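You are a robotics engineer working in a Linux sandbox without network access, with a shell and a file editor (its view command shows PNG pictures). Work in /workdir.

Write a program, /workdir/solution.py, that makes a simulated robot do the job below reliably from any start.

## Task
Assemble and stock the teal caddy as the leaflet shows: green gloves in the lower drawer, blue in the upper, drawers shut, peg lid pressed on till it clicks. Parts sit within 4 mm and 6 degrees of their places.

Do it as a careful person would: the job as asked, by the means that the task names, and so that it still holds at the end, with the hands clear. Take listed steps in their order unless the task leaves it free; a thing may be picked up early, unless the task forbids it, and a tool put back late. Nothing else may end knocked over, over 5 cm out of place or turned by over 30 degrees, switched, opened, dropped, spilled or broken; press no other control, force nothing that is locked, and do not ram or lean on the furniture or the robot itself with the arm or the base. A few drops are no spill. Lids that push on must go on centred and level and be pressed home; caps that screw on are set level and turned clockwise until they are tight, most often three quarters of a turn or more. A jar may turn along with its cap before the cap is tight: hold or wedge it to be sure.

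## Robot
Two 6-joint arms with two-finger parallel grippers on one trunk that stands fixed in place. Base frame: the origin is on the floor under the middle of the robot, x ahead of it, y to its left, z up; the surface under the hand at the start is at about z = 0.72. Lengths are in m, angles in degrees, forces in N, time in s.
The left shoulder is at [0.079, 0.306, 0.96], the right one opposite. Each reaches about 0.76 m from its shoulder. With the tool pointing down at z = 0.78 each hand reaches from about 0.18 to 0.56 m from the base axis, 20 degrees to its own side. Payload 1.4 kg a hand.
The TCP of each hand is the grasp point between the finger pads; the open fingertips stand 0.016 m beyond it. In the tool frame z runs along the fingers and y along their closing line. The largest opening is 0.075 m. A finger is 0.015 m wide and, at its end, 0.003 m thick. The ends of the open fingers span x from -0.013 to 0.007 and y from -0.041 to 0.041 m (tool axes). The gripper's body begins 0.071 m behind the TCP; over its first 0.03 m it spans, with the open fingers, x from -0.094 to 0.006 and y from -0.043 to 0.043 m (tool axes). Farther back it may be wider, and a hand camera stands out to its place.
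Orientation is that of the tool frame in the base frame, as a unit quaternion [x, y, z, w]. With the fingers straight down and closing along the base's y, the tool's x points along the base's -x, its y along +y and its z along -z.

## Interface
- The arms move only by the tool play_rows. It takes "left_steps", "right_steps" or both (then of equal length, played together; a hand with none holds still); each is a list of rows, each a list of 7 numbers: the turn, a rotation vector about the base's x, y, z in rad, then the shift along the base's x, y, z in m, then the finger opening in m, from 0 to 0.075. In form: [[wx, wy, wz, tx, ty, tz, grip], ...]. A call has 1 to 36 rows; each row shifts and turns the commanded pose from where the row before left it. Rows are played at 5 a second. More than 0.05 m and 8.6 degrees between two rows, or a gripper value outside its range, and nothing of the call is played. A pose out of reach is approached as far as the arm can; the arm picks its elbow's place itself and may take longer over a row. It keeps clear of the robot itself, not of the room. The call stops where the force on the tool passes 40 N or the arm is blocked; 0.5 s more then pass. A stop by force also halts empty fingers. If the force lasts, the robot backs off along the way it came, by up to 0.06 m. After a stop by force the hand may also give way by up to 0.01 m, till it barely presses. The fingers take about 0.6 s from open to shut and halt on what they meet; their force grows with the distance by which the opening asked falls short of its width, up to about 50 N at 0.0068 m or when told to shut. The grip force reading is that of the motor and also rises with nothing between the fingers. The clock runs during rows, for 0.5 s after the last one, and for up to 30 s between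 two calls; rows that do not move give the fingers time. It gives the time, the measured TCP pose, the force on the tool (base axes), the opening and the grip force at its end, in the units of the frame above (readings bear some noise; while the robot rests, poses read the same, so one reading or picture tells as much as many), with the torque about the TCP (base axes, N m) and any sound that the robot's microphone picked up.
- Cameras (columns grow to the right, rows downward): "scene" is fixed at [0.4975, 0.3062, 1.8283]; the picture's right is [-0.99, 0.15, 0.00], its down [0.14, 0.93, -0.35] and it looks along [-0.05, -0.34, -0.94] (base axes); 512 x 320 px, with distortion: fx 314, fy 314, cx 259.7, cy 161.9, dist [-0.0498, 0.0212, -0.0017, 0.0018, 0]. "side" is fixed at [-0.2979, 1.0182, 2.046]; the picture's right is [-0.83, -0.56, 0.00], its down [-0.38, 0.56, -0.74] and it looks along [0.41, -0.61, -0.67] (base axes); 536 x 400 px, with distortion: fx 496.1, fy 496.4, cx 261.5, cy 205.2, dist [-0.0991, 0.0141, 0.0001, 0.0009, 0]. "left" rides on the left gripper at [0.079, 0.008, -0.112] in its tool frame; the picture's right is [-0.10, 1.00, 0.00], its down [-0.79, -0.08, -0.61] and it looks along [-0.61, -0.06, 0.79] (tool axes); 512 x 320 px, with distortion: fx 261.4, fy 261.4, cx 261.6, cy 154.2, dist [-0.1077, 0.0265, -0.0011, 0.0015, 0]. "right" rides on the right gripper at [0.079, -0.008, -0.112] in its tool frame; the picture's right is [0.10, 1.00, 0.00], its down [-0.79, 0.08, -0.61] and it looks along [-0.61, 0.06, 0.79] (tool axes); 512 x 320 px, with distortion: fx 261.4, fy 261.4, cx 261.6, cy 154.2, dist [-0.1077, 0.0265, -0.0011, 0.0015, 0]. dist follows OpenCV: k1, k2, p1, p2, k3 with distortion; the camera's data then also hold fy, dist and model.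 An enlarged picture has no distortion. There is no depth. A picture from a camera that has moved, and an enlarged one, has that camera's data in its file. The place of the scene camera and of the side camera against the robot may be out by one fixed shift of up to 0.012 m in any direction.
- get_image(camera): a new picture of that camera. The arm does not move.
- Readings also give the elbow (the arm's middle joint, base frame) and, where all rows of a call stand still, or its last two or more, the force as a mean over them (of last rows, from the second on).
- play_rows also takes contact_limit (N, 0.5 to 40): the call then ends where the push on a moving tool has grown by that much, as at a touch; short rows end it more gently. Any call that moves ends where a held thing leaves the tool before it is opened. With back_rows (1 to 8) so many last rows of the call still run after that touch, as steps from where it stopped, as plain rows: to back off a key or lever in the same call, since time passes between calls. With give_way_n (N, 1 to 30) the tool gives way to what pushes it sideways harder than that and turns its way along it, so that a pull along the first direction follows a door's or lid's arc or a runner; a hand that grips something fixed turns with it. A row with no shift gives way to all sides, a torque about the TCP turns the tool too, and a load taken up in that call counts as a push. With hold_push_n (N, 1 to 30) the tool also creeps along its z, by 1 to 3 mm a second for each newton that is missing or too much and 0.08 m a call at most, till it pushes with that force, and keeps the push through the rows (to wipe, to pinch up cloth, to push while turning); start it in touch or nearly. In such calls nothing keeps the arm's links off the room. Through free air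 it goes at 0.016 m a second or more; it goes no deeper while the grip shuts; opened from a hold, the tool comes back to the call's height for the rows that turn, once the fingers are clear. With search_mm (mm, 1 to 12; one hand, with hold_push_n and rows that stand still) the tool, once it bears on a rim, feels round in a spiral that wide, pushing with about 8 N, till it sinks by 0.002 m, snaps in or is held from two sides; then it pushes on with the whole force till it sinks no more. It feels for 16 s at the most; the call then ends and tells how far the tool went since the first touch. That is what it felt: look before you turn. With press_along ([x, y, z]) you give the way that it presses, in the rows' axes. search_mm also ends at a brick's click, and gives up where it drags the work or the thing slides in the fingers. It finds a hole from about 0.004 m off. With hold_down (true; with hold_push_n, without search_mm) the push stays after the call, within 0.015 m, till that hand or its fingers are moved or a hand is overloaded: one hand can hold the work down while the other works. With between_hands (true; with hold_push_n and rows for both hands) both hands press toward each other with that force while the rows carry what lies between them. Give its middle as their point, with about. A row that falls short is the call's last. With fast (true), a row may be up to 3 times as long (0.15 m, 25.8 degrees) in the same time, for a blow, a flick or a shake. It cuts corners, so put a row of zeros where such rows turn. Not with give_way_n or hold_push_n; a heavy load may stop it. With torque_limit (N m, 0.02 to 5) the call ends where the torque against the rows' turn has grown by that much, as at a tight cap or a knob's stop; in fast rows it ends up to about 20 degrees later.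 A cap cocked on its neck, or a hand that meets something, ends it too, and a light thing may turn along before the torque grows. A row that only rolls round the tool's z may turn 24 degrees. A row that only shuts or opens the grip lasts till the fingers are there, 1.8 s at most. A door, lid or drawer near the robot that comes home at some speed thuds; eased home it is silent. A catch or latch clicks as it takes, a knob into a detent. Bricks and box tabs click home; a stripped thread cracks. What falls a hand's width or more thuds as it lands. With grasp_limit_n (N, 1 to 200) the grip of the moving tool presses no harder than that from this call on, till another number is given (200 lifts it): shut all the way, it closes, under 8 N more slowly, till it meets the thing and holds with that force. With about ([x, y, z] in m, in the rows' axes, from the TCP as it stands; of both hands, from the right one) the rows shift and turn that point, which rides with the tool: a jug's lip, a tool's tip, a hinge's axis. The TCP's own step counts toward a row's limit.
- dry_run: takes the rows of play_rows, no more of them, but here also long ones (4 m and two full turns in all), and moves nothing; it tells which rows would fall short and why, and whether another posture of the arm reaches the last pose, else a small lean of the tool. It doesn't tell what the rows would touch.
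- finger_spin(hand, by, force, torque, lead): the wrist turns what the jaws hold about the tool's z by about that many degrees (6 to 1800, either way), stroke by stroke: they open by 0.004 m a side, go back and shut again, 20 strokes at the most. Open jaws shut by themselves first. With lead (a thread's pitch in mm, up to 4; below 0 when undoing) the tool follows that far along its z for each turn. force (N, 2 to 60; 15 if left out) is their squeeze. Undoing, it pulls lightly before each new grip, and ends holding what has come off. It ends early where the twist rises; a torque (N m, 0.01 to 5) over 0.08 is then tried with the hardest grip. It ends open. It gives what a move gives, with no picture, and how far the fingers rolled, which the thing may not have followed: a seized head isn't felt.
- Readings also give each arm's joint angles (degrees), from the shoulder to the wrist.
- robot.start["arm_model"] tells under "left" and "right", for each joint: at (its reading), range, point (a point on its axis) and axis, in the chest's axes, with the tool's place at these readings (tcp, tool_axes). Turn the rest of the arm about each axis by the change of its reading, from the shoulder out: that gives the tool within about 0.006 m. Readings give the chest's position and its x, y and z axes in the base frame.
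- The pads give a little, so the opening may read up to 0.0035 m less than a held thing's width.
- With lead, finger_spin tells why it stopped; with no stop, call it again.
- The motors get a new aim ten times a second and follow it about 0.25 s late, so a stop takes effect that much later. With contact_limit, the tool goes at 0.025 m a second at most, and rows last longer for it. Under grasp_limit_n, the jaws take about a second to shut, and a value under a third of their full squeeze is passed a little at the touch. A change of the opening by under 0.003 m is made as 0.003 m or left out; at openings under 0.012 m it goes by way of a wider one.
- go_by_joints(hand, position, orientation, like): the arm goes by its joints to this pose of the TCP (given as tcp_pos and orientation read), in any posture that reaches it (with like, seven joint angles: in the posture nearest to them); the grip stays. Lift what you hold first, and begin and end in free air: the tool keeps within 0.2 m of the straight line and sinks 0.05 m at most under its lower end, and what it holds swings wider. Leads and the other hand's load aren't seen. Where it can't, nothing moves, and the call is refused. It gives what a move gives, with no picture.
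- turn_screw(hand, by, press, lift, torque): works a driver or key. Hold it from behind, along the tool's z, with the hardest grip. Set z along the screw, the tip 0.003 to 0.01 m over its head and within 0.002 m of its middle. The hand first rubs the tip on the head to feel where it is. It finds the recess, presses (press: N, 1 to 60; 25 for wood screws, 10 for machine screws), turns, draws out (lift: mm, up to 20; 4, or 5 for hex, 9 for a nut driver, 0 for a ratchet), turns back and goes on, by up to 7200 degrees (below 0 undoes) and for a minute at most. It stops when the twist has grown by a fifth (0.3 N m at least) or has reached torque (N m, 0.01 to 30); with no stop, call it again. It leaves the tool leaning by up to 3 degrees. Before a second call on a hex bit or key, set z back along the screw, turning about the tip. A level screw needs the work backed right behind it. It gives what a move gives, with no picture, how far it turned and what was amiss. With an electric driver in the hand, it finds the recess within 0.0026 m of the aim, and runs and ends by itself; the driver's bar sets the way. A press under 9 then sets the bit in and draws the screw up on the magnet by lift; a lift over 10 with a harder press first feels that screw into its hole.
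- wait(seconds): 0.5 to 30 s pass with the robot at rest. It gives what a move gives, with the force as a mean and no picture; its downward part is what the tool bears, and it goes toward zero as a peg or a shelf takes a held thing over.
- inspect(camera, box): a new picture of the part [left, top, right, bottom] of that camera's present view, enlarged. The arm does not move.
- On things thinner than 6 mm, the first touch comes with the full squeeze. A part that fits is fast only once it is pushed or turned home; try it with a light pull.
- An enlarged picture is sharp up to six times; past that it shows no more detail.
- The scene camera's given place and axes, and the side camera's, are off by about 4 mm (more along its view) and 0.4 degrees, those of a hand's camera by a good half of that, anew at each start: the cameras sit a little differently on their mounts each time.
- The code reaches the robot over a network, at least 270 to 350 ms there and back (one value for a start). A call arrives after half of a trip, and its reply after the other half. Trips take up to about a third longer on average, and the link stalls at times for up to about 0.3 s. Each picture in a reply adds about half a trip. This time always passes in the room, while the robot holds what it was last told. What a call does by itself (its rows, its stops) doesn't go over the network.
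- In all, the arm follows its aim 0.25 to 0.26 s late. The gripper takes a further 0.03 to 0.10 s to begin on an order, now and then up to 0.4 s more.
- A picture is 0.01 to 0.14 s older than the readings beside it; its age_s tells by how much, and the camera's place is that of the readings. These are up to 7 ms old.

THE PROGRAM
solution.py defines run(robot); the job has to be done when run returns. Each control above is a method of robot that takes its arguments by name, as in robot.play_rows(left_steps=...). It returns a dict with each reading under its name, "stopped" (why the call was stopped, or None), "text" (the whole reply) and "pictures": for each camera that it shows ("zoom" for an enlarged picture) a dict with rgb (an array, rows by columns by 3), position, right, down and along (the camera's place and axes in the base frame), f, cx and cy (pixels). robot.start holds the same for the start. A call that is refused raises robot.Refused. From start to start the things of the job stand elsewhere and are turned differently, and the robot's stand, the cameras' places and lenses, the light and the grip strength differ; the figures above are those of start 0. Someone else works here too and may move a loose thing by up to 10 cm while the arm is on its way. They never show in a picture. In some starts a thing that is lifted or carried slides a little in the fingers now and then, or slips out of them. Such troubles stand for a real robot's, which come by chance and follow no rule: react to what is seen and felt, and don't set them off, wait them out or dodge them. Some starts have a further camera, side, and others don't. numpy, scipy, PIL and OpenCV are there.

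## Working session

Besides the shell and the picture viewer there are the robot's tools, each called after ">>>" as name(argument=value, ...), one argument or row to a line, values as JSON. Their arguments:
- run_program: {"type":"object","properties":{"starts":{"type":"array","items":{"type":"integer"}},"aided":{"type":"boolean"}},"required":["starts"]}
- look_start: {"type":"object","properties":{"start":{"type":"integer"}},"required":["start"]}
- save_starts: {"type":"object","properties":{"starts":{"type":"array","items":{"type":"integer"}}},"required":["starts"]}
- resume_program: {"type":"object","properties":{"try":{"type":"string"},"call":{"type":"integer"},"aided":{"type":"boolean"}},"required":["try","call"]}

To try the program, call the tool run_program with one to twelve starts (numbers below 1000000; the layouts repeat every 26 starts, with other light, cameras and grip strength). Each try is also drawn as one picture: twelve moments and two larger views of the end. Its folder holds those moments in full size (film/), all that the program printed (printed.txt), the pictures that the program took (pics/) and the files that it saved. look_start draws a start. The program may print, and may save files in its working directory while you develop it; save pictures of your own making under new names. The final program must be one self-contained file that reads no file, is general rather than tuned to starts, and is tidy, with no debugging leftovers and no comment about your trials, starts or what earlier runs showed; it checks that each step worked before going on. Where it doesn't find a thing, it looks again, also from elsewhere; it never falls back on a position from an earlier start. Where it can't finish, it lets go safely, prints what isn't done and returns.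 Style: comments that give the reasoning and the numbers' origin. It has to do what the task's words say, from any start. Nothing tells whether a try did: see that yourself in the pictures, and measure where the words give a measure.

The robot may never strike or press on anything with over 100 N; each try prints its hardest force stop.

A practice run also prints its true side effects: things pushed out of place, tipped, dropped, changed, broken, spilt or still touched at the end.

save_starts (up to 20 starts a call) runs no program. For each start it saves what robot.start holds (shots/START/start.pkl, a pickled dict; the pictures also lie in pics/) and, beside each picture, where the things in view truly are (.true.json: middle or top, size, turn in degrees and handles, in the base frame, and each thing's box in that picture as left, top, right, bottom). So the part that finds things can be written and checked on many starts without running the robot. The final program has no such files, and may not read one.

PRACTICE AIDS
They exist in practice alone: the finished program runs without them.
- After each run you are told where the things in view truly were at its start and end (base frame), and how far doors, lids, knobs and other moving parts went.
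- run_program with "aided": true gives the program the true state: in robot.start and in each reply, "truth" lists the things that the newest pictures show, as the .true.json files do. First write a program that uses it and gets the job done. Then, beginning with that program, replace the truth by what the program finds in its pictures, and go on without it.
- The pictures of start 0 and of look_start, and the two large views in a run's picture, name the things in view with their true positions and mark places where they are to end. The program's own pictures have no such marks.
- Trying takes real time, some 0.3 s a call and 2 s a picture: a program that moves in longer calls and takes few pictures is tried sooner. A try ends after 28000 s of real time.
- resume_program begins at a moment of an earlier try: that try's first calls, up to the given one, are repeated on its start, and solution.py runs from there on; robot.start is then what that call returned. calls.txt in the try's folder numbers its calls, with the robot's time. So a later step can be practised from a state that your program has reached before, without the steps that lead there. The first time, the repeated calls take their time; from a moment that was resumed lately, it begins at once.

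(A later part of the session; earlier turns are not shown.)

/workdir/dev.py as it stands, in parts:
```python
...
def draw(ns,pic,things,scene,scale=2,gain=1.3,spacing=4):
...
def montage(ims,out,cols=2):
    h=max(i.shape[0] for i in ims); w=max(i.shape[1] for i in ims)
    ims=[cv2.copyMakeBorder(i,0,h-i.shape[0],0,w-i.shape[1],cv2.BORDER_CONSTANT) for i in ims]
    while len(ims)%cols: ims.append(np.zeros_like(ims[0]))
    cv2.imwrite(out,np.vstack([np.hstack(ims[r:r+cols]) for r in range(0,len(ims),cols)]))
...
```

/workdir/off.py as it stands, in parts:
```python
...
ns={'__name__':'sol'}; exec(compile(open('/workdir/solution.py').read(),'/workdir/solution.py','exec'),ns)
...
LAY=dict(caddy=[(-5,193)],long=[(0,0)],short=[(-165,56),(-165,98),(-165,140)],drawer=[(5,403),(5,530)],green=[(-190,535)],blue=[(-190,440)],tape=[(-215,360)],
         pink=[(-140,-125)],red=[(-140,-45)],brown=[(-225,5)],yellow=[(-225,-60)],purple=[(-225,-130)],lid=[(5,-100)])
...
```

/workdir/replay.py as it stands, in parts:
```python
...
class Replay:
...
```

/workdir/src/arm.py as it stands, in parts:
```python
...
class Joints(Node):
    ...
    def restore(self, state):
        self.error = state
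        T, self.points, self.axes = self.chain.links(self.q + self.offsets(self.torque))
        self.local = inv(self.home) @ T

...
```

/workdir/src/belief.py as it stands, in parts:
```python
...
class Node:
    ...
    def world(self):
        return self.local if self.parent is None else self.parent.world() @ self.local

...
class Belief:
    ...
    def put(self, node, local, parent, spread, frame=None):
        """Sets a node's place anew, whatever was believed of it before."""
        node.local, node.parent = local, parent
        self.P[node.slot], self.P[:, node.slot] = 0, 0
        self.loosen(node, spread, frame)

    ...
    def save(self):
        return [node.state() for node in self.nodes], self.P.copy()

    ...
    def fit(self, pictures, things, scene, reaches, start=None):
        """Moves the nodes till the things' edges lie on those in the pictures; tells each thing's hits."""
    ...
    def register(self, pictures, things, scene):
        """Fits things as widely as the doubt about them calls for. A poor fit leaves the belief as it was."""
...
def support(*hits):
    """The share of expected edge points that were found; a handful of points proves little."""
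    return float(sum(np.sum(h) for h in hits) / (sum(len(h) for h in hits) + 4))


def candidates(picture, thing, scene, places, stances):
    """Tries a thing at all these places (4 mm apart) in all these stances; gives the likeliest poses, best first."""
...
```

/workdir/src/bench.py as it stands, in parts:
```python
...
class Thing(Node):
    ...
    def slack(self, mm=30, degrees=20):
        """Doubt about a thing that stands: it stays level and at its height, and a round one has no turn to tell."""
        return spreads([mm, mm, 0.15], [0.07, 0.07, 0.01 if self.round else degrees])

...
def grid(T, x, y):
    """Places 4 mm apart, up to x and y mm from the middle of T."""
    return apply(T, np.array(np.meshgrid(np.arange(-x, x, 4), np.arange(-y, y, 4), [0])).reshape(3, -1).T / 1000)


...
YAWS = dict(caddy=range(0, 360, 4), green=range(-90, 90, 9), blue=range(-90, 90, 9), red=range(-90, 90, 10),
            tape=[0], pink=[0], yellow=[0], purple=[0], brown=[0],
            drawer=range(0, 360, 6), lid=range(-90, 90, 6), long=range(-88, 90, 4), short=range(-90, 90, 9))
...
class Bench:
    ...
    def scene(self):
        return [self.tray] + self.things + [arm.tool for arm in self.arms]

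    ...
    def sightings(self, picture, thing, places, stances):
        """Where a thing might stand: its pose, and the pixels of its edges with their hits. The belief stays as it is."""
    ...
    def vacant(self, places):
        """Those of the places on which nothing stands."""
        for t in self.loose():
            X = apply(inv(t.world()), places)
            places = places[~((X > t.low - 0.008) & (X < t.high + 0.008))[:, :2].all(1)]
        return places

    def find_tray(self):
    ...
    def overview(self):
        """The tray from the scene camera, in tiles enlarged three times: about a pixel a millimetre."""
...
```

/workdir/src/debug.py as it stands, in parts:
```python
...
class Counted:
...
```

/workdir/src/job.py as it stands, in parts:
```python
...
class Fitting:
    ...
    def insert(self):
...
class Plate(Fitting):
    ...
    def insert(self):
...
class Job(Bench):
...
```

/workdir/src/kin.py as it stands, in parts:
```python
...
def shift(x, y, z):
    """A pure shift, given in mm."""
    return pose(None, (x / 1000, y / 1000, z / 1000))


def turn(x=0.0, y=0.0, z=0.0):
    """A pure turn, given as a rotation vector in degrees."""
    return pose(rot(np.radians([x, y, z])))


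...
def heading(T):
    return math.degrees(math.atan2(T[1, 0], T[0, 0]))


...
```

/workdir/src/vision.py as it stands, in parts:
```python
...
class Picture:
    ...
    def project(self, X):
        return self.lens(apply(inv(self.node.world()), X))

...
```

```bash
cd /workdir && cat src/job.py
```

```text
# ---------------------------------------------------------------- the ways to fit a part

class Fitting:
    """Brings a part to its seat. Offsets are poses of the part in the seat's frame."""

    LEAD, WATCHED = np.eye(4), False
    # How far (mm, degrees) a part may be seen to sit from its seat along and about each axis.
    LEEWAY = [6, 6, 4, 6, 6, 180]

    def __init__(self, bench, step, arm, part, grasp, width, seat, offsets):
        self.bench, self.step, self.arm, self.part, self.grasp, self.width = bench, step, arm, part, grasp, width
        self.seat, self.offsets, self.last = seat, offsets, offsets[-1]

    @staticmethod
    def ways(step):
        """The ways to end the step, each as a cost, a turn of the seat, and the offsets that the hand has to reach."""
        turns = range(0, 360, 10) if YAWS[step.kind] == [0] else (0, 180)
        return [(0.3 * (yaw != 0), turn(z=yaw), [shift(0, 0, 70), np.eye(4)]) for yaw in turns]

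    def carry_out(self):
        bench, arm, part = self.bench, self.arm, self.part
        bench.use(arm, bench.watcher if self.WATCHED else None)
        if self.WATCHED:
            poses = [bench.caddy.world() @ self.seat @ T for T in (self.last, shift(0, 0, 70) @ self.offsets[0], *self.offsets[:2])]
            bench.watch(arm, part, poses[-1], [T @ self.grasp for T in [shift(0, 0, 60) @ part.world()] + poses])
        if not arm.held:
            bench.pick(arm, part, self.grasp, self.width)
        try:
            self.insert()
        except Trouble:
            self.withdraw()
            raise
        bench.let_go(arm, bench.caddy)
        self.leave()

    def tool(self, offset):
        return self.bench.caddy.world() @ self.seat @ offset @ inv(self.part.local)

    def offset(self):
        return inv(self.bench.caddy.world() @ self.seat) @ self.part.world()

    def error(self, offset):
        """The part's shift (mm) and turn (degrees) from this offset, at the end that leads."""
        return twist_between(offset @ self.LEAD, self.offset() @ self.LEAD) * np.repeat([1000, 180 / math.pi], 3)

    def see(self):
        self.bench.look(self.arm, self.part, self.bench.caddy)
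        note('  at', self.error(np.eye(4)), 'in hand', tw(np.eye(4), self.part.local @ self.grasp), true_of(self.part))  #dev

    def go(self, *offsets, pace=3, free=False):
        self.bench.go(self.arm, *map(self.tool, offsets), pace=pace, free=free)

    def arrive(self, offset):
        self.bench.travel(self.arm, self.tool(offset))
        self.see()

    def steer(self, offset, within):
        """Goes to an offset in free air and looks, till the part is within these errors of it."""
        for _ in range(4):
            self.go(offset, pace=4, free=True)
            self.see()
            if (np.abs(self.error(offset)) < within).all():
                break

    def clear_height(self):
        """How far over its seat the part is above all that stands round it (mm)."""
        seat = self.bench.caddy.world() @ self.seat
        return 1000 * self.bench.relief().rise([seat], self.part.skin(), 7)[0]

    def insert(self):
        top, last = self.clear_height(), 1000 * self.last[2, 3]
        self.arrive(shift(0, 0, max(top, last) + 18))
        self.steer(shift(0, 0, max(top, last + 5)), [1.5, 1.5, 5, 2, 2, 180])
        if top > last + 25:
            self.go(shift(0, 0, last + 10), pace=5, free=True)
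            self.see()
        self.go(shift(0, 0, last - 1.5))
        self.see()
        if self.error(self.last)[2] > 5:
            raise Trouble(f'{self.step.name} rests on something above its place')

    def withdraw(self):
        """Frees the part, so that the hand can rise with it."""

    def leave(self):
        self.bench.go(self.arm, shift(0, 0, 35) @ self.arm.tool.world(), pace=6)

    def check(self):
        self.bench.belief.put(self.part, self.seat, self.bench.caddy, spreads(2, 2))
        hits = self.bench.look(self.arm, self.part).get(self.part, [])
        note('done', self.step.name, self.error(np.eye(4)), f'{support(hits):.2f}/{len(hits)}', true_of(self.part), out=True)  #dev


class Gloves(Fitting):
    """The hand is wider than the tower, so it lets the bundle go as low as it gets."""

    @staticmethod
    def ways(step):
        return [(0.1 * (yaw != 0) + h / 30, turn(z=yaw), [shift(0, 0, 110 - 1000 * step.seat[2, 3]), shift(0, 0, h)])
                for yaw in (0, 180) for h in range(0, 66, 4)]


class Plate(Fitting):
    """A divider has 1 mm of play each way. Its far corner goes in first and finds the far wall by touch."""

    WATCHED = True

    @staticmethod
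    def ways(step):
        """At full stretch the long one is leant toward the robot, set as deep as its play allows, and left to slide down."""
        near, _, ribs = step.heights
        leans = [(0, 0)] + [(4, ribs - 14), (7, ribs - 8)] * (step.kind == 'long')
        return [(0.3 * (lean > 0) + lean / 15, np.eye(4), [shift(x, 0, z) @ turn(x=-lean) for x, z in ((-8, near + 20), (0, ribs), (0, last))])
                for lean, last in leans]

    def at(self, along, across, height, pitch=0.0):
        half = 1000 * self.part.high[0]
        return shift(along - half, across, height) @ pose(self.last[:3, :3]) @ turn(y=pitch) @ shift(half, 0, 0)

    def feet(self):
        """The two lower corners in the seat's frame (mm)."""
        return 1000 * apply(self.offset(), [(self.part.low[0], 0, 0), (self.part.high[0], 0, 0)])

    def sink(self, height, pitch, below):
        """Goes down to this height; while the plate stays on a wall or rib, rubs it round till it drops in."""
        self.go(self.at(1, 0, height, pitch), pace=2.5)
        for radius in 1.5, 2.5, 3.5, None:
            self.see()
            if self.feet()[:, 2].max() < below:
                return np.abs(self.feet()[:, 1]).max() < 3
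            if radius:
                note('  rub', radius)  #dev
                turns = np.arange(17) * math.pi / 4
                self.go(*[self.at(0.5 + 0.6 * radius * math.sin(a / 2), radius * math.sin(a), height, pitch) for a in turns], pace=5)
        return False

    def insert(self):
        near, far, ribs = self.step.heights
        last = 1000 * self.last[2, 3]
        # The far corner has to be 4 mm under the far wall's top while the near one is 4 mm over the near wall's.
        pitch = max(1.5, math.degrees((near + 8 - far) / (2000 * self.part.high[0])))
        self.arrive(self.at(-9, 0, near + 20))
        for _ in range(3):
            self.steer(self.at(-5, 0, near + 4, pitch), [2.5, 1, 2.5, 1, 1, 0.8])
            self.go(self.at(1.5, 0, near + 3, pitch), self.at(1.5, 0, near - 2, min(pitch, 3)), pace=2)
            if self.sink(ribs - 8, 0.5, ribs - 4) and self.sink(last - 2.5, 0, last + 3.5):
                return
            self.go(self.at(0, 0, near + 6), pace=4)
        raise Trouble(f'{self.step.name} does not go into its slots')


class Drawer(Fitting):
    """A drawer has 2 mm of play to each side, and the lower one 2.5 mm in height."""

    LEAD, WATCHED = shift(73, 0, 0), True
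    # This far out its nose is at the tower's mouth.
    MOUTH = -147

    @staticmethod
    def ways(step):
        return [(0, np.eye(4), [shift(Drawer.MOUTH - 9, 0, 30), shift(Drawer.MOUTH - 9, 0, 3), np.eye(4)])]

    def at(self, x, height, pitch=0.0):
        return shift(x, 0, height) @ self.LEAD @ turn(y=pitch) @ inv(self.LEAD)

    def insert(self):
        lift, play = self.step.heights
        self.arrive(self.at(self.MOUTH - 11, lift + 22, 5))
        for _ in range(4):
            self.go(self.at(self.MOUTH - 9, lift, 3), pace=4, free=True)
            self.see()
            self.steer(self.at(self.MOUTH - 4, lift, 2), [3, 1.2, play, 0.8, 1, 0.8])
            self.go(self.at(self.MOUTH + 9, lift, 2), pace=2)
            self.see()
            if self.error(np.eye(4))[0] > self.MOUTH + 4:
                break
        else:
            raise Trouble(f'{self.step.name} does not go into the tower')
        self.go(self.at(self.MOUTH + 16, 0.8, 0.5), self.at(-105, 0.8), pace=4)
        for x in -55, -10, 1.5:
            self.see()
            self.go(self.at(x, 0.8), pace=5)
        self.see()

    def withdraw(self):
        if self.arm.is_holding() and self.MOUTH - 5 < self.error(np.eye(4))[0] and abs(self.error(np.eye(4))[1:3]).max() < 10:
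            self.go(self.at(self.MOUTH - 12, 0.8), pace=5)

    def leave(self):
        back = self.bench.caddy.world()[:3, :3] @ (-15, 0, 25)
        self.bench.go(self.arm, shift(*back) @ self.arm.tool.world(), pace=5)


class Lid(Fitting):
    WATCHED = True

    @staticmethod
    def ways(step):
        return [(0.3 * (yaw != 0), turn(z=yaw), [shift(0, 0, 50), shift(0, 0, 10), np.eye(4)]) for yaw in (0, 180)]

    def insert(self):
        self.arrive(shift(0, 0, 28))
        self.steer(shift(0, 0, 10), [0.8, 0.8, 3, 0.8, 0.8, 0.6])
        self.go(shift(0, 0, -3), pace=2)
        self.see()
        for force in 17, 22, 27:
            if 'snap' in self.arm.press(np.array([0, 0, -force])):
                return self.see()
        raise Trouble('the lid does not click')


# ---------------------------------------------------------------- the leaflet

class Step:
    def __init__(self, name, kind, seat, fitting=Fitting, heights=()):
        self.name, self.kind, self.seat, self.fitting, self.heights = name, kind, seat, fitting, heights


# Seats are in the caddy's frame. A divider's heights over its seat: the near wall, the far wall, the highest ribs.
STEPS = [
    Step('the long divider', 'long', shift(0, -51, 3) @ turn(z=90), Plate, (56.4, 101.5, 45.6)),
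    Step('the back divider', 'short', shift(37, -51, 3), Plate, (58, 58.6, 34)),
    Step('the front right divider', 'short', shift(-37, -77, 3), Plate, (36.3, 58, 28)),
    Step('the front left divider', 'short', shift(-37, -25, 3), Plate, (36.3, 58, 28)),
    Step('the lower drawer', 'drawer', shift(-0.7, 77.5, 3), Drawer, (1.2, 0.8)),
    Step('the green gloves', 'green', shift(-1, 77.5, 6), Gloves),
    Step('the upper drawer', 'drawer', shift(-0.7, 77.5, 52.7), Drawer, (4, 2.5)),
    Step('the blue gloves', 'blue', shift(-1, 77.5, 55.7), Gloves),
    Step('the peg lid', 'lid', shift(0, 77.5, 100), Lid),
    Step('the tape roll', 'tape', shift(0, 77.5, 107.6)),
    Step('the purple gauze roll', 'purple', shift(-37, -103, 3)),
    Step('the yellow tub', 'yellow', shift(-37, -51, 3)),
    Step('the brown bottle', 'brown', shift(-37, 1, 3)),
    Step('the red carton', 'red', shift(37, -90, 3)),
    Step('the pink bottle', 'pink', shift(37, -12, 3))]

# Both arms work best with the caddy here: nearer, a hand's camera meets the trunk when it brings a drawer.
HANDY = np.array([0.565, -0.03])


class Job(Bench):
    def __init__(self, robot):
        super().__init__(robot)
        self.done, self.origin = [], None

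    def plan(self, step):
        """The best part, arm, grasp and way for a step, as their worth and a fitting."""
        ways, relief = step.fitting.ways(step), self.relief()
        poses = [[self.caddy.world() @ step.seat @ S @ offset for offset in offsets] for _, S, offsets in ways]
        best = (-9.0, None)
        for part, arm in itertools.product(self.loose(), self.arms):
            if part.kind == step.kind:
                value, way, grasp, width = Choice(arm, part, relief).best(poses, [way[0] for way in ways], relief)
                if value > best[0]:
                    best = (value, step.fitting(self, step, arm, part, grasp, width, step.seat @ ways[way][1], ways[way][2]))
        return best

    def worth_at(self, place, step):
        """The worth of the best plan for a step, if the caddy stood at this place."""
        here, self.caddy.local = self.caddy.local, place
        value = self.plan(step)[0]
        self.caddy.local = here
        return value

    def places(self, solids, yaws):
        """Poses to which the caddy can be slid without these solids touching anything. It may end 5 cm from where it stood."""
        points = skin(solids, 0.004)
        points = points[points[:, 2] < 0.001] + (0, 0, 0.006)
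        relief, here = self.relief(self.caddy), self.caddy.world()
        spots = [pose(None, X) for X in grid(pose(None, self.origin), 44, 44) if np.linalg.norm(X - self.origin) < 0.0435]
        spots = [T for T in spots if relief.rise([between(here, T, 0.5)], points, 2)[0] < 0]
        found = []
        for yaw in yaws:
            turned = [T @ turn(z=yaw) for T in spots]
            free = np.flatnonzero(relief.rise(turned, points, 4) < 0)
            spots, found = [spots[i] for i in free], found + [turned[i] for i in free]
        return found

    def arrange(self, step):
        """Slides the caddy as near to its handy place as it may go. Only the long divider may call for another.

        That one stands across the arm, so that the hand can't lean out to it unless the caddy is turned.
        """
        floor, lane = box((-75, 75), (-130, 130), (0, 3), TEAL), box((-229, -75), (30, 125), (0, 3), WHITE)
        here = self.caddy.world()
        place = min(self.places([floor, lane], [0]), default=here, key=lambda T: np.linalg.norm((T[:2, 3] - HANDY) * (2, 1)))
        if abs(here[0, 3] - place[0, 3]) < 0.012 and abs(here[1, 3] - place[1, 3]) < 0.025 and abs(heading(here)) < 2.5:
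            place = here
        if step.kind == 'long' and self.worth_at(place, step) < 0.55:
            others = self.places([floor], range(0, -25, -2))
            # The wrist is about 0.17 m to the right of the slot's middle; what counts is its distance from the shoulder.
            others.sort(key=lambda T: np.linalg.norm(apply(T, (0, -0.22, 0))[:2] - self.arms[1].chain.point[0, :2]))
            place = max([place, here] + others[:10], key=lambda T: self.worth_at(T, step) + 0.05 * (T is here))
        if place is not here:
            self.slide(place)

    def recover(self):
        """Notes what has slipped, gets both hands clear and looks at the whole tray afresh."""
        for arm in self.arms:
            if arm.held and not arm.is_holding():
                self.lose(arm.held)
                arm.held = None
            if not arm.held and not arm.parked:
                arm.set_grip(max(arm.opening + 0.007, 0.02))
        self.survey()

    def carry_out(self, step):
        fitting = None
        for attempt in range(5):
            try:
                if attempt:
                    self.recover()
                if self.caddy in self.missing:
                    raise Trouble('the caddy is not seen')
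                if not (fitting and fitting.arm.held):
                    if step in STEPS[:2] or step.kind == 'drawer' and step is STEPS[4]:
                        self.arrange(step)
                    value, fitting = self.plan(step)
                    if fitting is None:
                        raise Trouble(f'{step.name} is not seen, or neither arm can bring it to its place')
                    tell_plan(value, fitting)  #dev
                fitting.carry_out()
                break
            except Trouble as trouble:
                print(f'Attempt {attempt + 1} at {step.name}: {trouble}.')
                note('TROUBLE', trouble)  #dev
                checkpoint(self, 'trouble')  #dev
        else:
            raise Trouble(f'{step.name} could not be fitted')
        fitting.check()
        self.done.append(fitting.part)

    def begin(self):
        self.find_tray()
        for _ in range(3):
            if self.missing:
                self.survey()
        self.origin = self.caddy.world()[:3, 3]
```

```bash
cd /workdir && cat src/debug.py build.py t/a.py lg.sh sv.py dev.py off.py; ls runs | tail -20
```

```text
# ---------------------------------------------------------------- development only
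import pickle, sys, types, time, os
np.set_printoptions(precision=2, suppress=True, linewidth=220)
DEV = types.SimpleNamespace(calls=0, truth={}, spent={}, t0=time.time(), show=True, quiet=False)


def note(*a, out=False):
    words = [f'[{DEV.calls}]'] + [f'{x:.2f}' if isinstance(x, (float, np.floating)) else x for x in a]
    with open('log.txt', 'a') as f:
        print(*words, file=f)
    if out:
        print(*words)


def tw(A, B):
    t = twist_between(A, B)
    return np.r_[t[:3] * 1000, np.degrees(t[3:])]


class Counted:
    def __init__(self, robot):
        self.robot, self.start, self.Refused = robot, robot.start, robot.Refused
        self.log('start', {}, self.start)

    def log(self, name, kw, r):
        if type(self.robot).__name__ != 'Replay':
            r = dict(r, pictures={c: {k: v for k, v in p.items() if k != 'rgb'} for c, p in (r.get('pictures') or {}).items()})
            with open('replies.pkl', 'ab') as f:
                pickle.dump((DEV.calls, name, kw, r), f)

    def __getattr__(self, name):
        def call(**kw):
            t = time.time()
            r = getattr(self.robot, name)(**kw)
            DEV.spent[name] = np.add(DEV.spent.get(name, 0), (1, time.time() - t, max(len(kw.get('left_steps', [])), len(kw.get('right_steps', [])))))
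            DEV.calls += 1
            self.log(name, kw, r)
            if r.get('truth'):
                DEV.truth = r['truth']
            return r
        return call


def tell(arm):
    r = arm.reply
    text = [l for l in r['text'].splitlines() if any(w in l.lower() for w in ('sound', 'click', 'thud', 'heard', 'felt', 'sank', 'touch', 'reach'))]
    if not DEV.quiet or text or r['stopped']:
        note(' ', arm.hand[0], 'tcp', arm.tool.world()[:3, 3] * 1000, 'lag', (arm.chain.forward(arm.joints.q)[:3, 3] - arm.chain.forward(arm.aim)[:3, 3]) * 1000,
             'F', r[arm.hand + '_ft_force'], 'op', 1000 * arm.opening, r['stopped'] or '', *text)


def show(bench, pics, name, hits=None):
    if hits is not None:
        note('look', name, ' '.join(f"{getattr(t, 'kind', 'hand')}:{support(h):.2f}/{len(h)}" for t, h in hits.items() if len(h) > 8 and 'holder' not in getattr(t, 'kind', '')))
    if not DEV.show:
        return
    ims, scene = [], bench.scene()
    with open('looks.pkl', 'ab') as f:
        pickle.dump(dict(call=DEV.calls, name=name, truth=DEV.truth, things=[(t.kind, t.world(), t.parent is not None and t.parent is not bench.caddy) for t in scene[:-2]],
                         hands=[(a.tool.world(), a.opening) for a in bench.arms],
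                         pics=[dict(p.raw, pose=p.node.world(), rgb=cv2.imencode('.jpg', p.raw['rgb'], [cv2.IMWRITE_JPEG_QUALITY, 96])[1])
                               for p in (pics if isinstance(pics, list) else [pics])]), f)
    for pic in pics if isinstance(pics, list) else [pics]:
        scale = 1.5 if pic.size[1] < 400 else 1
        im = cv2.resize(np.clip(pic.rgb[:, :, ::-1] * 1.3, 0, 255).astype(np.uint8), None, fx=scale, fy=scale, interpolation=cv2.INTER_CUBIC)
        for o in bench.belief.outlines([pic], scene[1:], scene):
            o.measure(3)
            for (u, v), w, s in zip((o.uv + 0.5) * scale - 0.5, o.match(2.0)[1], o.clear):
                cv2.circle(im, (int(round(u)), int(round(v))), 1, (0, 255, 0) if w > 0.25 else ((0, 0, 255) if s else (255, 0, 255)), -1)
        ims.append(im)
    cv2.imwrite(f'o{DEV.calls:03d}_{name}.jpg', np.hstack(ims), [cv2.IMWRITE_JPEG_QUALITY, 88])


def true_of(part):
    """The truth about a thing; of a Thing, as the believed middle less the true one."""
    name = part if isinstance(part, str) else part.kind
    found = [t for t in DEV.truth or [] if dict(lid='peg lid').get(name, name) in t['name']]
    if isinstance(part, str):
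        return [(*(round(1000 * v) for v in t['centre']), t['yaw'], t['tilt']) for t in found]
    middle = apply(part.world(), (part.low + part.high) / 2)
    t = min(found, key=lambda t: np.linalg.norm(middle - t['centre']), default=None)
    return '' if t is None else f"off {np.round(1000 * (middle - t['centre'])).astype(int)} tilt {t['tilt']}"


def tell_plan(value, f):
    g = f.grasp
    note('plan', f.step.name, f.arm.hand, value, 'turn', heading(inv(f.step.seat) @ f.seat), 'last', f.last[2, 3] * 1000, 'at', g[:3, 3] * 1000,
         'azimuth', round(math.degrees(math.atan2(g[1, 2], g[0, 2]))), 'tilt', round(math.degrees(math.acos(-g[2, 2]))))


class Saver(pickle.Pickler):
    def persistent_id(self, obj):
        if isinstance(obj, Counted):
            return ('robot',)
        if isinstance(obj, Step):
            return ('step', STEPS.index(obj))
        if isinstance(obj, type) and globals().get(obj.__name__) is obj and obj is not Rotation:
            return ('class', obj.__name__)
        return None

    def reducer_override(self, obj):
        if not isinstance(obj, type) and globals().get(type(obj).__name__) is type(obj) and not isinstance(obj, Counted):
            state = {k: v for k, v in obj.__dict__.items()}
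            if isinstance(obj, Thing):
                state['solids'] = None
            if isinstance(obj, Picture):
                state['changes'], state['maps'], state['rgb'], state['raw'] = {}, {}, None, None
            if isinstance(obj, Arm):
                state['skins'], state['reply'] = {}, None
            return object.__new__, (type(obj),), state
        return NotImplemented


def checkpoint(job, name):
    note('checkpoint', name, f'real {time.time() - DEV.t0:.0f} s, cpu {time.process_time():.0f} s', DEV.spent)
    with open(f'ck{DEV.calls:03d}.pkl', 'wb') as f:
        Saver(f).dump(job)


def load_job(path, robot):
    class Loader(pickle.Unpickler):
        def persistent_load(self, pid):
            return robot if pid[0] == 'robot' else STEPS[pid[1]] if pid[0] == 'step' else globals()[pid[1]]
    job = Loader(open(path, 'rb')).load()
    DEV.calls = int(os.path.basename(path)[2:-4])
    for n in job.belief.nodes:
        if isinstance(n, Thing):
            n.solids, n.round = SHAPES[n.kind], YAWS.get(n.kind) == [0]
    for a in job.arms:
        a.back, a.tool.solids = wrist_shape(1000 * a.mount[1, 3]), hand_shape(a.opening)
    return job
"""build.py [final] | [main file] [checkpoint]"""
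import sys,re
mods=['kin','shapes','vision','belief','arm','plan','bench','job']
src=''.join(open(f'/workdir/src/{m}.py').read() for m in mods)
a=sys.argv[1:]
if a[:1]==['final']:
    src=''.join(l for l in src.splitlines(True) if not l.rstrip().endswith('#dev'))
else:
    src+=open('/workdir/src/debug.py').read()
    ck=[x for x in a if x.endswith('.pkl')]
    def clock(p):
        n=int(p[-7:-4]); return [float(l.split()[1]) for l in open('/workdir/'+p[:-9]+'calls.txt') if l.split()[:1]==[str(n)]][0]
    src+=f"\nRESUME = {[(clock(p),'/workdir/'+p) for p in ck]!r}\n"
    for x in a:
        if x.endswith('.py'): src+='\n\n'+open(x).read()
        elif '=' in x: src+=x+'\n'
compile(src,'solution.py','exec')
open('/workdir/solution.py','w').write(src)
def run(robot):
    robot = Counted(robot)
    if RESUME:
        job = load_job(min(RESUME, key=lambda r: abs(r[0] - robot.start['clock']))[1], robot)
    else:
        job = Job(robot)
        job.begin()
    try:
        for step in STEPS[len(job.done):globals().get('UNTIL', 99)]:
            checkpoint(job, step.name)
            job.carry_out(step)
        job.use()
    except Trouble as t:
        note('TROUBLE', t, out=True)
    checkpoint(job, 'end')
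#!/bin/bash
# lg.sh run [from [to]] : compact log
awk -v a=${2:-0} -v b=${3:-99999} '{ if (match($0,/^\[[0-9]+\]/)) n=substr($0,2,RLENGTH-2)+0; if (n>=a && n<=b) print }' /workdir/runs/$1/log.txt | sed -E 's/  +/ /g; s/\[ /[/g; s/ \]/]/g; s/ lag \[[^]]*\]//; s/ real .*//' | python3 -c "
import sys,re
for l in sys.stdin:
    l=l.rstrip()
    if ' look ' in l and '$V'=='':
        l=' '.join(w for w in l.split() if ':' not in w or float(w.split(':')[1].split('/')[0])<0.5 or w.startswith('caddy'))
    print(re.sub(r'(\d\.\d)\d+',r'\1',l) if ' look ' not in l else l)
" | cut -c1-220
"""sv.py rundirs...: offline survey on recorded pictures; compares with the layout"""
from off import *
from replay import Replay
import io,contextlib
for d in sys.argv[1:]:
    r=Replay('/workdir/'+d); log=[]; ns['note']=lambda *a,out=False: log.append(a); ns['DEV'].show=False
    t=time.time(); job=Job(Counted(r))
    try: job.find_tray(); job.survey()
    except SystemExit: pass
    c=job.caddy.world(); bad=[m.kind+' missing' for m in job.missing]; low=[]
    for a in log:
        if a[0]=='found':
            kind,score,p,h=a[1:5]; e=min(np.hypot(*(p-c[:2,3]*1000-np.subtract(q,LAY['caddy'][0]))) for q in LAY[kind]); low.append((round(score,2),kind))
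            if e>6 or (len(YAWS[kind])>1 and abs(h)>4): bad.append(f'{kind} {score:.2f} off {e:.0f} {h:.0f}')
    print(d,'%.0fs'%(time.time()-t),sorted(low)[:3],bad)
import sys,os,json,glob,pickle,time
def load_src(*names):
    ns={}
    for n in names: exec(compile(open(f'/workdir/src/{n}.py').read(),n+'.py','exec'),ns)
    return ns
import numpy as np, cv2
np.set_printoptions(precision=2, suppress=True, linewidth=200)
def loadpic(f):
    d=json.load(open(f[:-4]+'.json')); d['rgb']=cv2.imread(f)[:,:,::-1].copy(); return d
def draw(ns,pic,things,scene,scale=2,gain=1.3,spacing=4):
    im=cv2.resize(np.clip(pic.rgb[:,:,::-1]*gain,0,255).astype(np.uint8),None,fx=scale,fy=scale,interpolation=cv2.INTER_CUBIC)
    for t in things:
        o=ns['Outline'](pic,t,scene,spacing)
        if not len(o.points): continue
        o.measure(3); gap,w=o.match(2.0)
        for (u,v),wi,s in zip((o.uv+0.5)*scale-0.5,w,o.clear):
            cv2.circle(im,(int(round(u)),int(round(v))),0 if scale<2 else 1,(0,255,0) if wi>0.25 else ((0,0,255) if s else (255,0,255)),-1)
    return im
def montage(ims,out,cols=2):
    h=max(i.shape[0] for i in ims); w=max(i.shape[1] for i in ims)
    ims=[cv2.copyMakeBorder(i,0,h-i.shape[0],0,w-i.shape[1],cv2.BORDER_CONSTANT) for i in ims]
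    while len(ims)%cols: ims.append(np.zeros_like(ims[0]))
    cv2.imwrite(out,np.vstack([np.hstack(ims[r:r+cols]) for r in range(0,len(ims),cols)]))
def plot(series,w=320,h=200,title='',xy=False):
    im=np.full((h,w,3),255,np.uint8); cols=[(200,0,0),(0,0,220),(0,150,0),(0,140,200),(150,0,150),(0,0,0)]
    S=[np.asarray(s,float) if xy else np.c_[np.arange(len(s)),s] for s in series]; A=np.vstack(S); lo,hi=A.min(0),A.max(0); hi=np.maximum(hi,lo+1e-9)
    f=lambda P:np.c_[8+(P[:,0]-lo[0])/(hi[0]-lo[0])*(w-16),h-8-(P[:,1]-lo[1])/(hi[1]-lo[1])*(h-28)].round().astype(np.int32)
    z=f(np.zeros((1,2)))[0]; cv2.line(im,(0,int(z[1])),(w,int(z[1])),(200,200,200)); cv2.line(im,(int(z[0]),0),(int(z[0]),h),(200,200,200))
    for s,c in zip(S,cols):
        P=f(s)
        if not xy: cv2.polylines(im,[P],False,c,1,cv2.LINE_AA)
        for p in P: cv2.circle(im,tuple(map(int,p)),2,c,-1)
    cv2.putText(im,f'{title} x[{lo[0]:.2f},{hi[0]:.2f}] y[{lo[1]:.2f},{hi[1]:.2f}]',(2,12),0,.4,(0,0,0)); return im
"""Offline: a Job with things at their true places for a stand (planner tests)."""
import sys; sys.path.insert(0,'/workdir')
from dev import *
import types
ns={'__name__':'sol'}; exec(compile(open('/workdir/solution.py').read(),'/workdir/solution.py','exec'),ns)
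os.makedirs('/tmp/rp',exist_ok=True); os.chdir('/tmp/rp')
ns['note']=lambda *a,out=False: print(*[f'{x:.2f}' if isinstance(x,(float,np.floating)) else x for x in a])
globals().update({k:v for k,v in ns.items() if k[:2]!='__'})
STANDS={0:(620,-260),1:(620,-310),2:(670,-360),5:(620,-210),6:(670,-310),7:(670,-210),12:(570,-210),13:(620,-360),18:(570,-260)}
LAY=dict(caddy=[(-5,193)],long=[(0,0)],short=[(-165,56),(-165,98),(-165,140)],drawer=[(5,403),(5,530)],green=[(-190,535)],blue=[(-190,440)],tape=[(-215,360)],
         pink=[(-140,-125)],red=[(-140,-45)],brown=[(-225,5)],yellow=[(-225,-60)],purple=[(-225,-130)],lid=[(5,-100)])
def make_job(n):
    start=pickle.load(open(f'/workdir/shots/{n}/start.pkl','rb'))
    job=Job(types.SimpleNamespace(start=start)); x0,y0=STANDS[n]
    P=lambda x,y: shift(x0+x,y0+y,724)
    job.tray.local=P(-90,205); lay={k:list(v) for k,v in LAY.items()}
    for t in list(job.missing):
        t.local=P(*lay[t.kind].pop()); job.things.append(t); job.missing.remove(t)
        if t.kind+'_holder' in SHAPES:
            h=job.new(t.kind+'_holder'); h.local=t.local.copy(); job.things.append(h)
    return job
015_start12
016_start10
016_start12
016_start21
017_start12
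018_start10
018_start12
018_start14
018_start21
019_start21
020_start21
021_start21
022_start21
023_start21
024_start21
025_start21
026_start0
026_start2
026_start6
026_start7
```

```bash
cd /workdir && cat replay.py; python3 build.py t/a.py UNTIL=2; time python3 sv.py runs/026_start7 runs/026_start0 runs/026_start6; ls runs/026_start7 | head -30; ls runs/026_start7/pics | head -20
```

```text
"""replay.py rundir [prof] : runs the present solution.py on the recorded replies"""
import sys,os,pickle,cv2,glob
d=os.path.abspath(sys.argv[1])
def records(d):
    out=[]
    with open(d+'/replies.pkl','rb') as f:
        while True:
            try: out.append(pickle.load(f))
            except EOFError: return out
class Replay:
    class Refused(Exception): pass
    def __init__(s,d):
        s.d=d; s.rec=records(d)
        files=[f for f in sorted(glob.glob(d+'/pics/*.png'),key=lambda f:int(os.path.basename(f).split('_')[0])) if not os.path.basename(f).startswith('000')]
        taken=[r[0] for r in s.rec if r[1] in('get_image','inspect')]
        s.files=dict(zip(taken[::-1],files[::-1]))
        s.start=s.fill(s.rec.pop(0))
    def fill(s,rec):
        n,name,kw,r=rec
        for c,p in r['pictures'].items():
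            f=s.files.get(n,f'{s.d}/pics/000_{c}.png')
            if os.path.exists(f): p['rgb']=cv2.imread(f)[:,:,::-1].copy()
        return r
    def __getattr__(s,name):
        def call(**kw):
            # skips surplus moves, repeats missing ones
            if name in('get_image','inspect'):
                while s.rec and s.rec[0][1]!=name: s.last=s.rec.pop(0)
            elif s.rec and s.rec[0][1]!=name: return s.fill(s.last)
            if not s.rec: raise SystemExit
            rec=s.rec.pop(0)
            if name=='play_rows': s.last=rec
            return s.fill(rec)
        return call
if __name__=='__main__':
    ns={'__name__':'sol'}; exec(compile(open('/workdir/solution.py').read(),'/workdir/solution.py','exec'),ns)
    os.makedirs('/tmp/rp',exist_ok=True); os.chdir('/tmp/rp'); [os.remove(f) for f in glob.glob('*')]
    r=Replay(d)
    if 'prof' in sys.argv:
        import cProfile,pstats
        ns['DEV'].show=False
        pr=cProfile.Profile()
        try: pr.runcall(ns['run'],r)
        except SystemExit: pass
        pstats.Stats(pr).sort_stats('cumtime').print_stats(32)
    else: ns['run'](r)
runs/026_start7 11s [(0.65, 'caddy'), (0.66, 'lid'), (0.68, 'red')] ['drawer missing', 'drawer missing', 'long 0.85 off 446 -0']
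runs/026_start0 9s [(0.6, 'pink'), (0.69, 'caddy'), (0.69, 'lid')] ['drawer 0.85 off 6 -1', 'drawer 0.76 off 2 180', 'lid 0.69 off 7 -1']
runs/026_start6 9s [(0.65, 'drawer'), (0.67, 'caddy'), (0.69, 'brown')] []
calls.txt
ck015.pkl
ck019.pkl
ck023.pkl
ck027.pkl
ck031.pkl
film
film.png
log.txt
looks.pkl
o007_survey.jpg
o011_survey.jpg
o015_survey.jpg
o019_survey.jpg
o023_survey.jpg
o027_survey.jpg
o031_survey.jpg
pics
printed.txt
replies.pkl
solution.py
000_left.json
000_left.png
000_right.json
000_right.png
000_scene.json
000_scene.png
000_side.json
000_side.png
004_scene.json
004_scene.png
005_zoom.json
005_zoom.png
006_zoom.json
006_zoom.png
007_zoom.json
007_zoom.png
008_zoom.json
008_zoom.png
009_zoom.json
009_zoom.png
real	0m30.331s
user	0m39.091s
sys	0m0.124s
```

View /workdir/runs/026_start7/o007_survey.jpg

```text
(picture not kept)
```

```bash
cd /workdir && cat > /tmp/d1.py <<'E'
import sys; sys.path.insert(0,'/workdir')
from off import *
from replay import Replay
d=sys.argv[1]; kind=sys.argv[2]
r=Replay('/workdir/runs/'+d); ns['DEV'].show=False
job=Job(Counted(r)); job.find_tray(); pic=job.overview()
job.belief.register([pic],[job.tray],job.scene())
th=[t for t in job.missing if t.kind==kind][0]
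print('tray',job.tray.world()[:3,3]*1000,heading(job.tray.world()))
places=job.vacant(grid(job.tray.world(),185,385))
C=candidates(pic,th,[job.tray],places,[turn(z=y) for y in YAWS[kind]])
for T in C: print('cand',(T[:2,3]-job.tray.world()[:2,3])*1000+(-90,205),heading(T))
for k,T,px,h in job.sightings(pic,th,places,[turn(z=y) for y in YAWS[kind]]):
    print('sight',(T[:2,3]-job.tray.world()[:2,3])*1000+(-90,205),round(heading(T),1),round(support(h),2),len(h))
ims=[]
for q in LAY[kind]:
    saved=job.belief.save()
    job.belief.put(th,job.tray.world()@shift(q[0]+90,q[1]-205,0),None,th.slack())
    h=job.belief.fit([pic],[th],job.scene(),(10,6,4))
    print('true',(th.world()[:2,3]-job.tray.world()[:2,3])*1000+(-90,205),heading(th.world()),support(h[th]),len(h[th]))
    im=draw(ns,pic,[th],job.scene(),scale=3,gain=1.1); u,v=(pic.project(th.world()[None,:3,3])[0]*3).astype(int)
    ims.append(im[max(v-280,0):v+250,max(u-250,0):u+250])
    job.belief.restore(saved)
montage(ims,'/workdir/v/d1.png',len(ims))
E
python3 /tmp/d1.py 026_start7 drawer
```

```text
  route top 962.68 ease -2.33
  l tcp [200.2 449.7 959.2] lag [ 0.2 -0.3 -0.8] F [-0.1, 0.1, -1.4] op 75.00 
  route top 974.36 ease -2.34
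  r tcp [ 200.65 -449.13  959.7 ] lag [ 0.7  0.9 -0.3] F [0.9, -0.1, 0.3] op 75.00 
tray [586.38  -0.05 724.  ] -0.15979169566254514
cand [  5.55 403.73] 0.0
cand [  1.55 403.75] 180.0
cand [ 13.55 403.71] 180.0
cand [  9.91 531.72] 0.0
cand [ -6.45 403.77] 0.0
cand [  1.91 531.74] 180.0
sight [  3.22 400.92] -0.2 0.39 6
sight [  3.32 401.21] -179.9 0.22 12
sight [ 12.03 403.26] -179.9 0.49 32
sight [  2.61 528.13] 0.0 0.88 42
sight [ -3.15 402.37] 0.7 0.41 9
sight [  2.06 528.59] 179.7 0.8 40
true [  4.31 402.09] -0.32991206850286275 0.369382800354072 6
true [  4.32 530.9 ] 0.11574748278766457 0.8828465879415318 42
```

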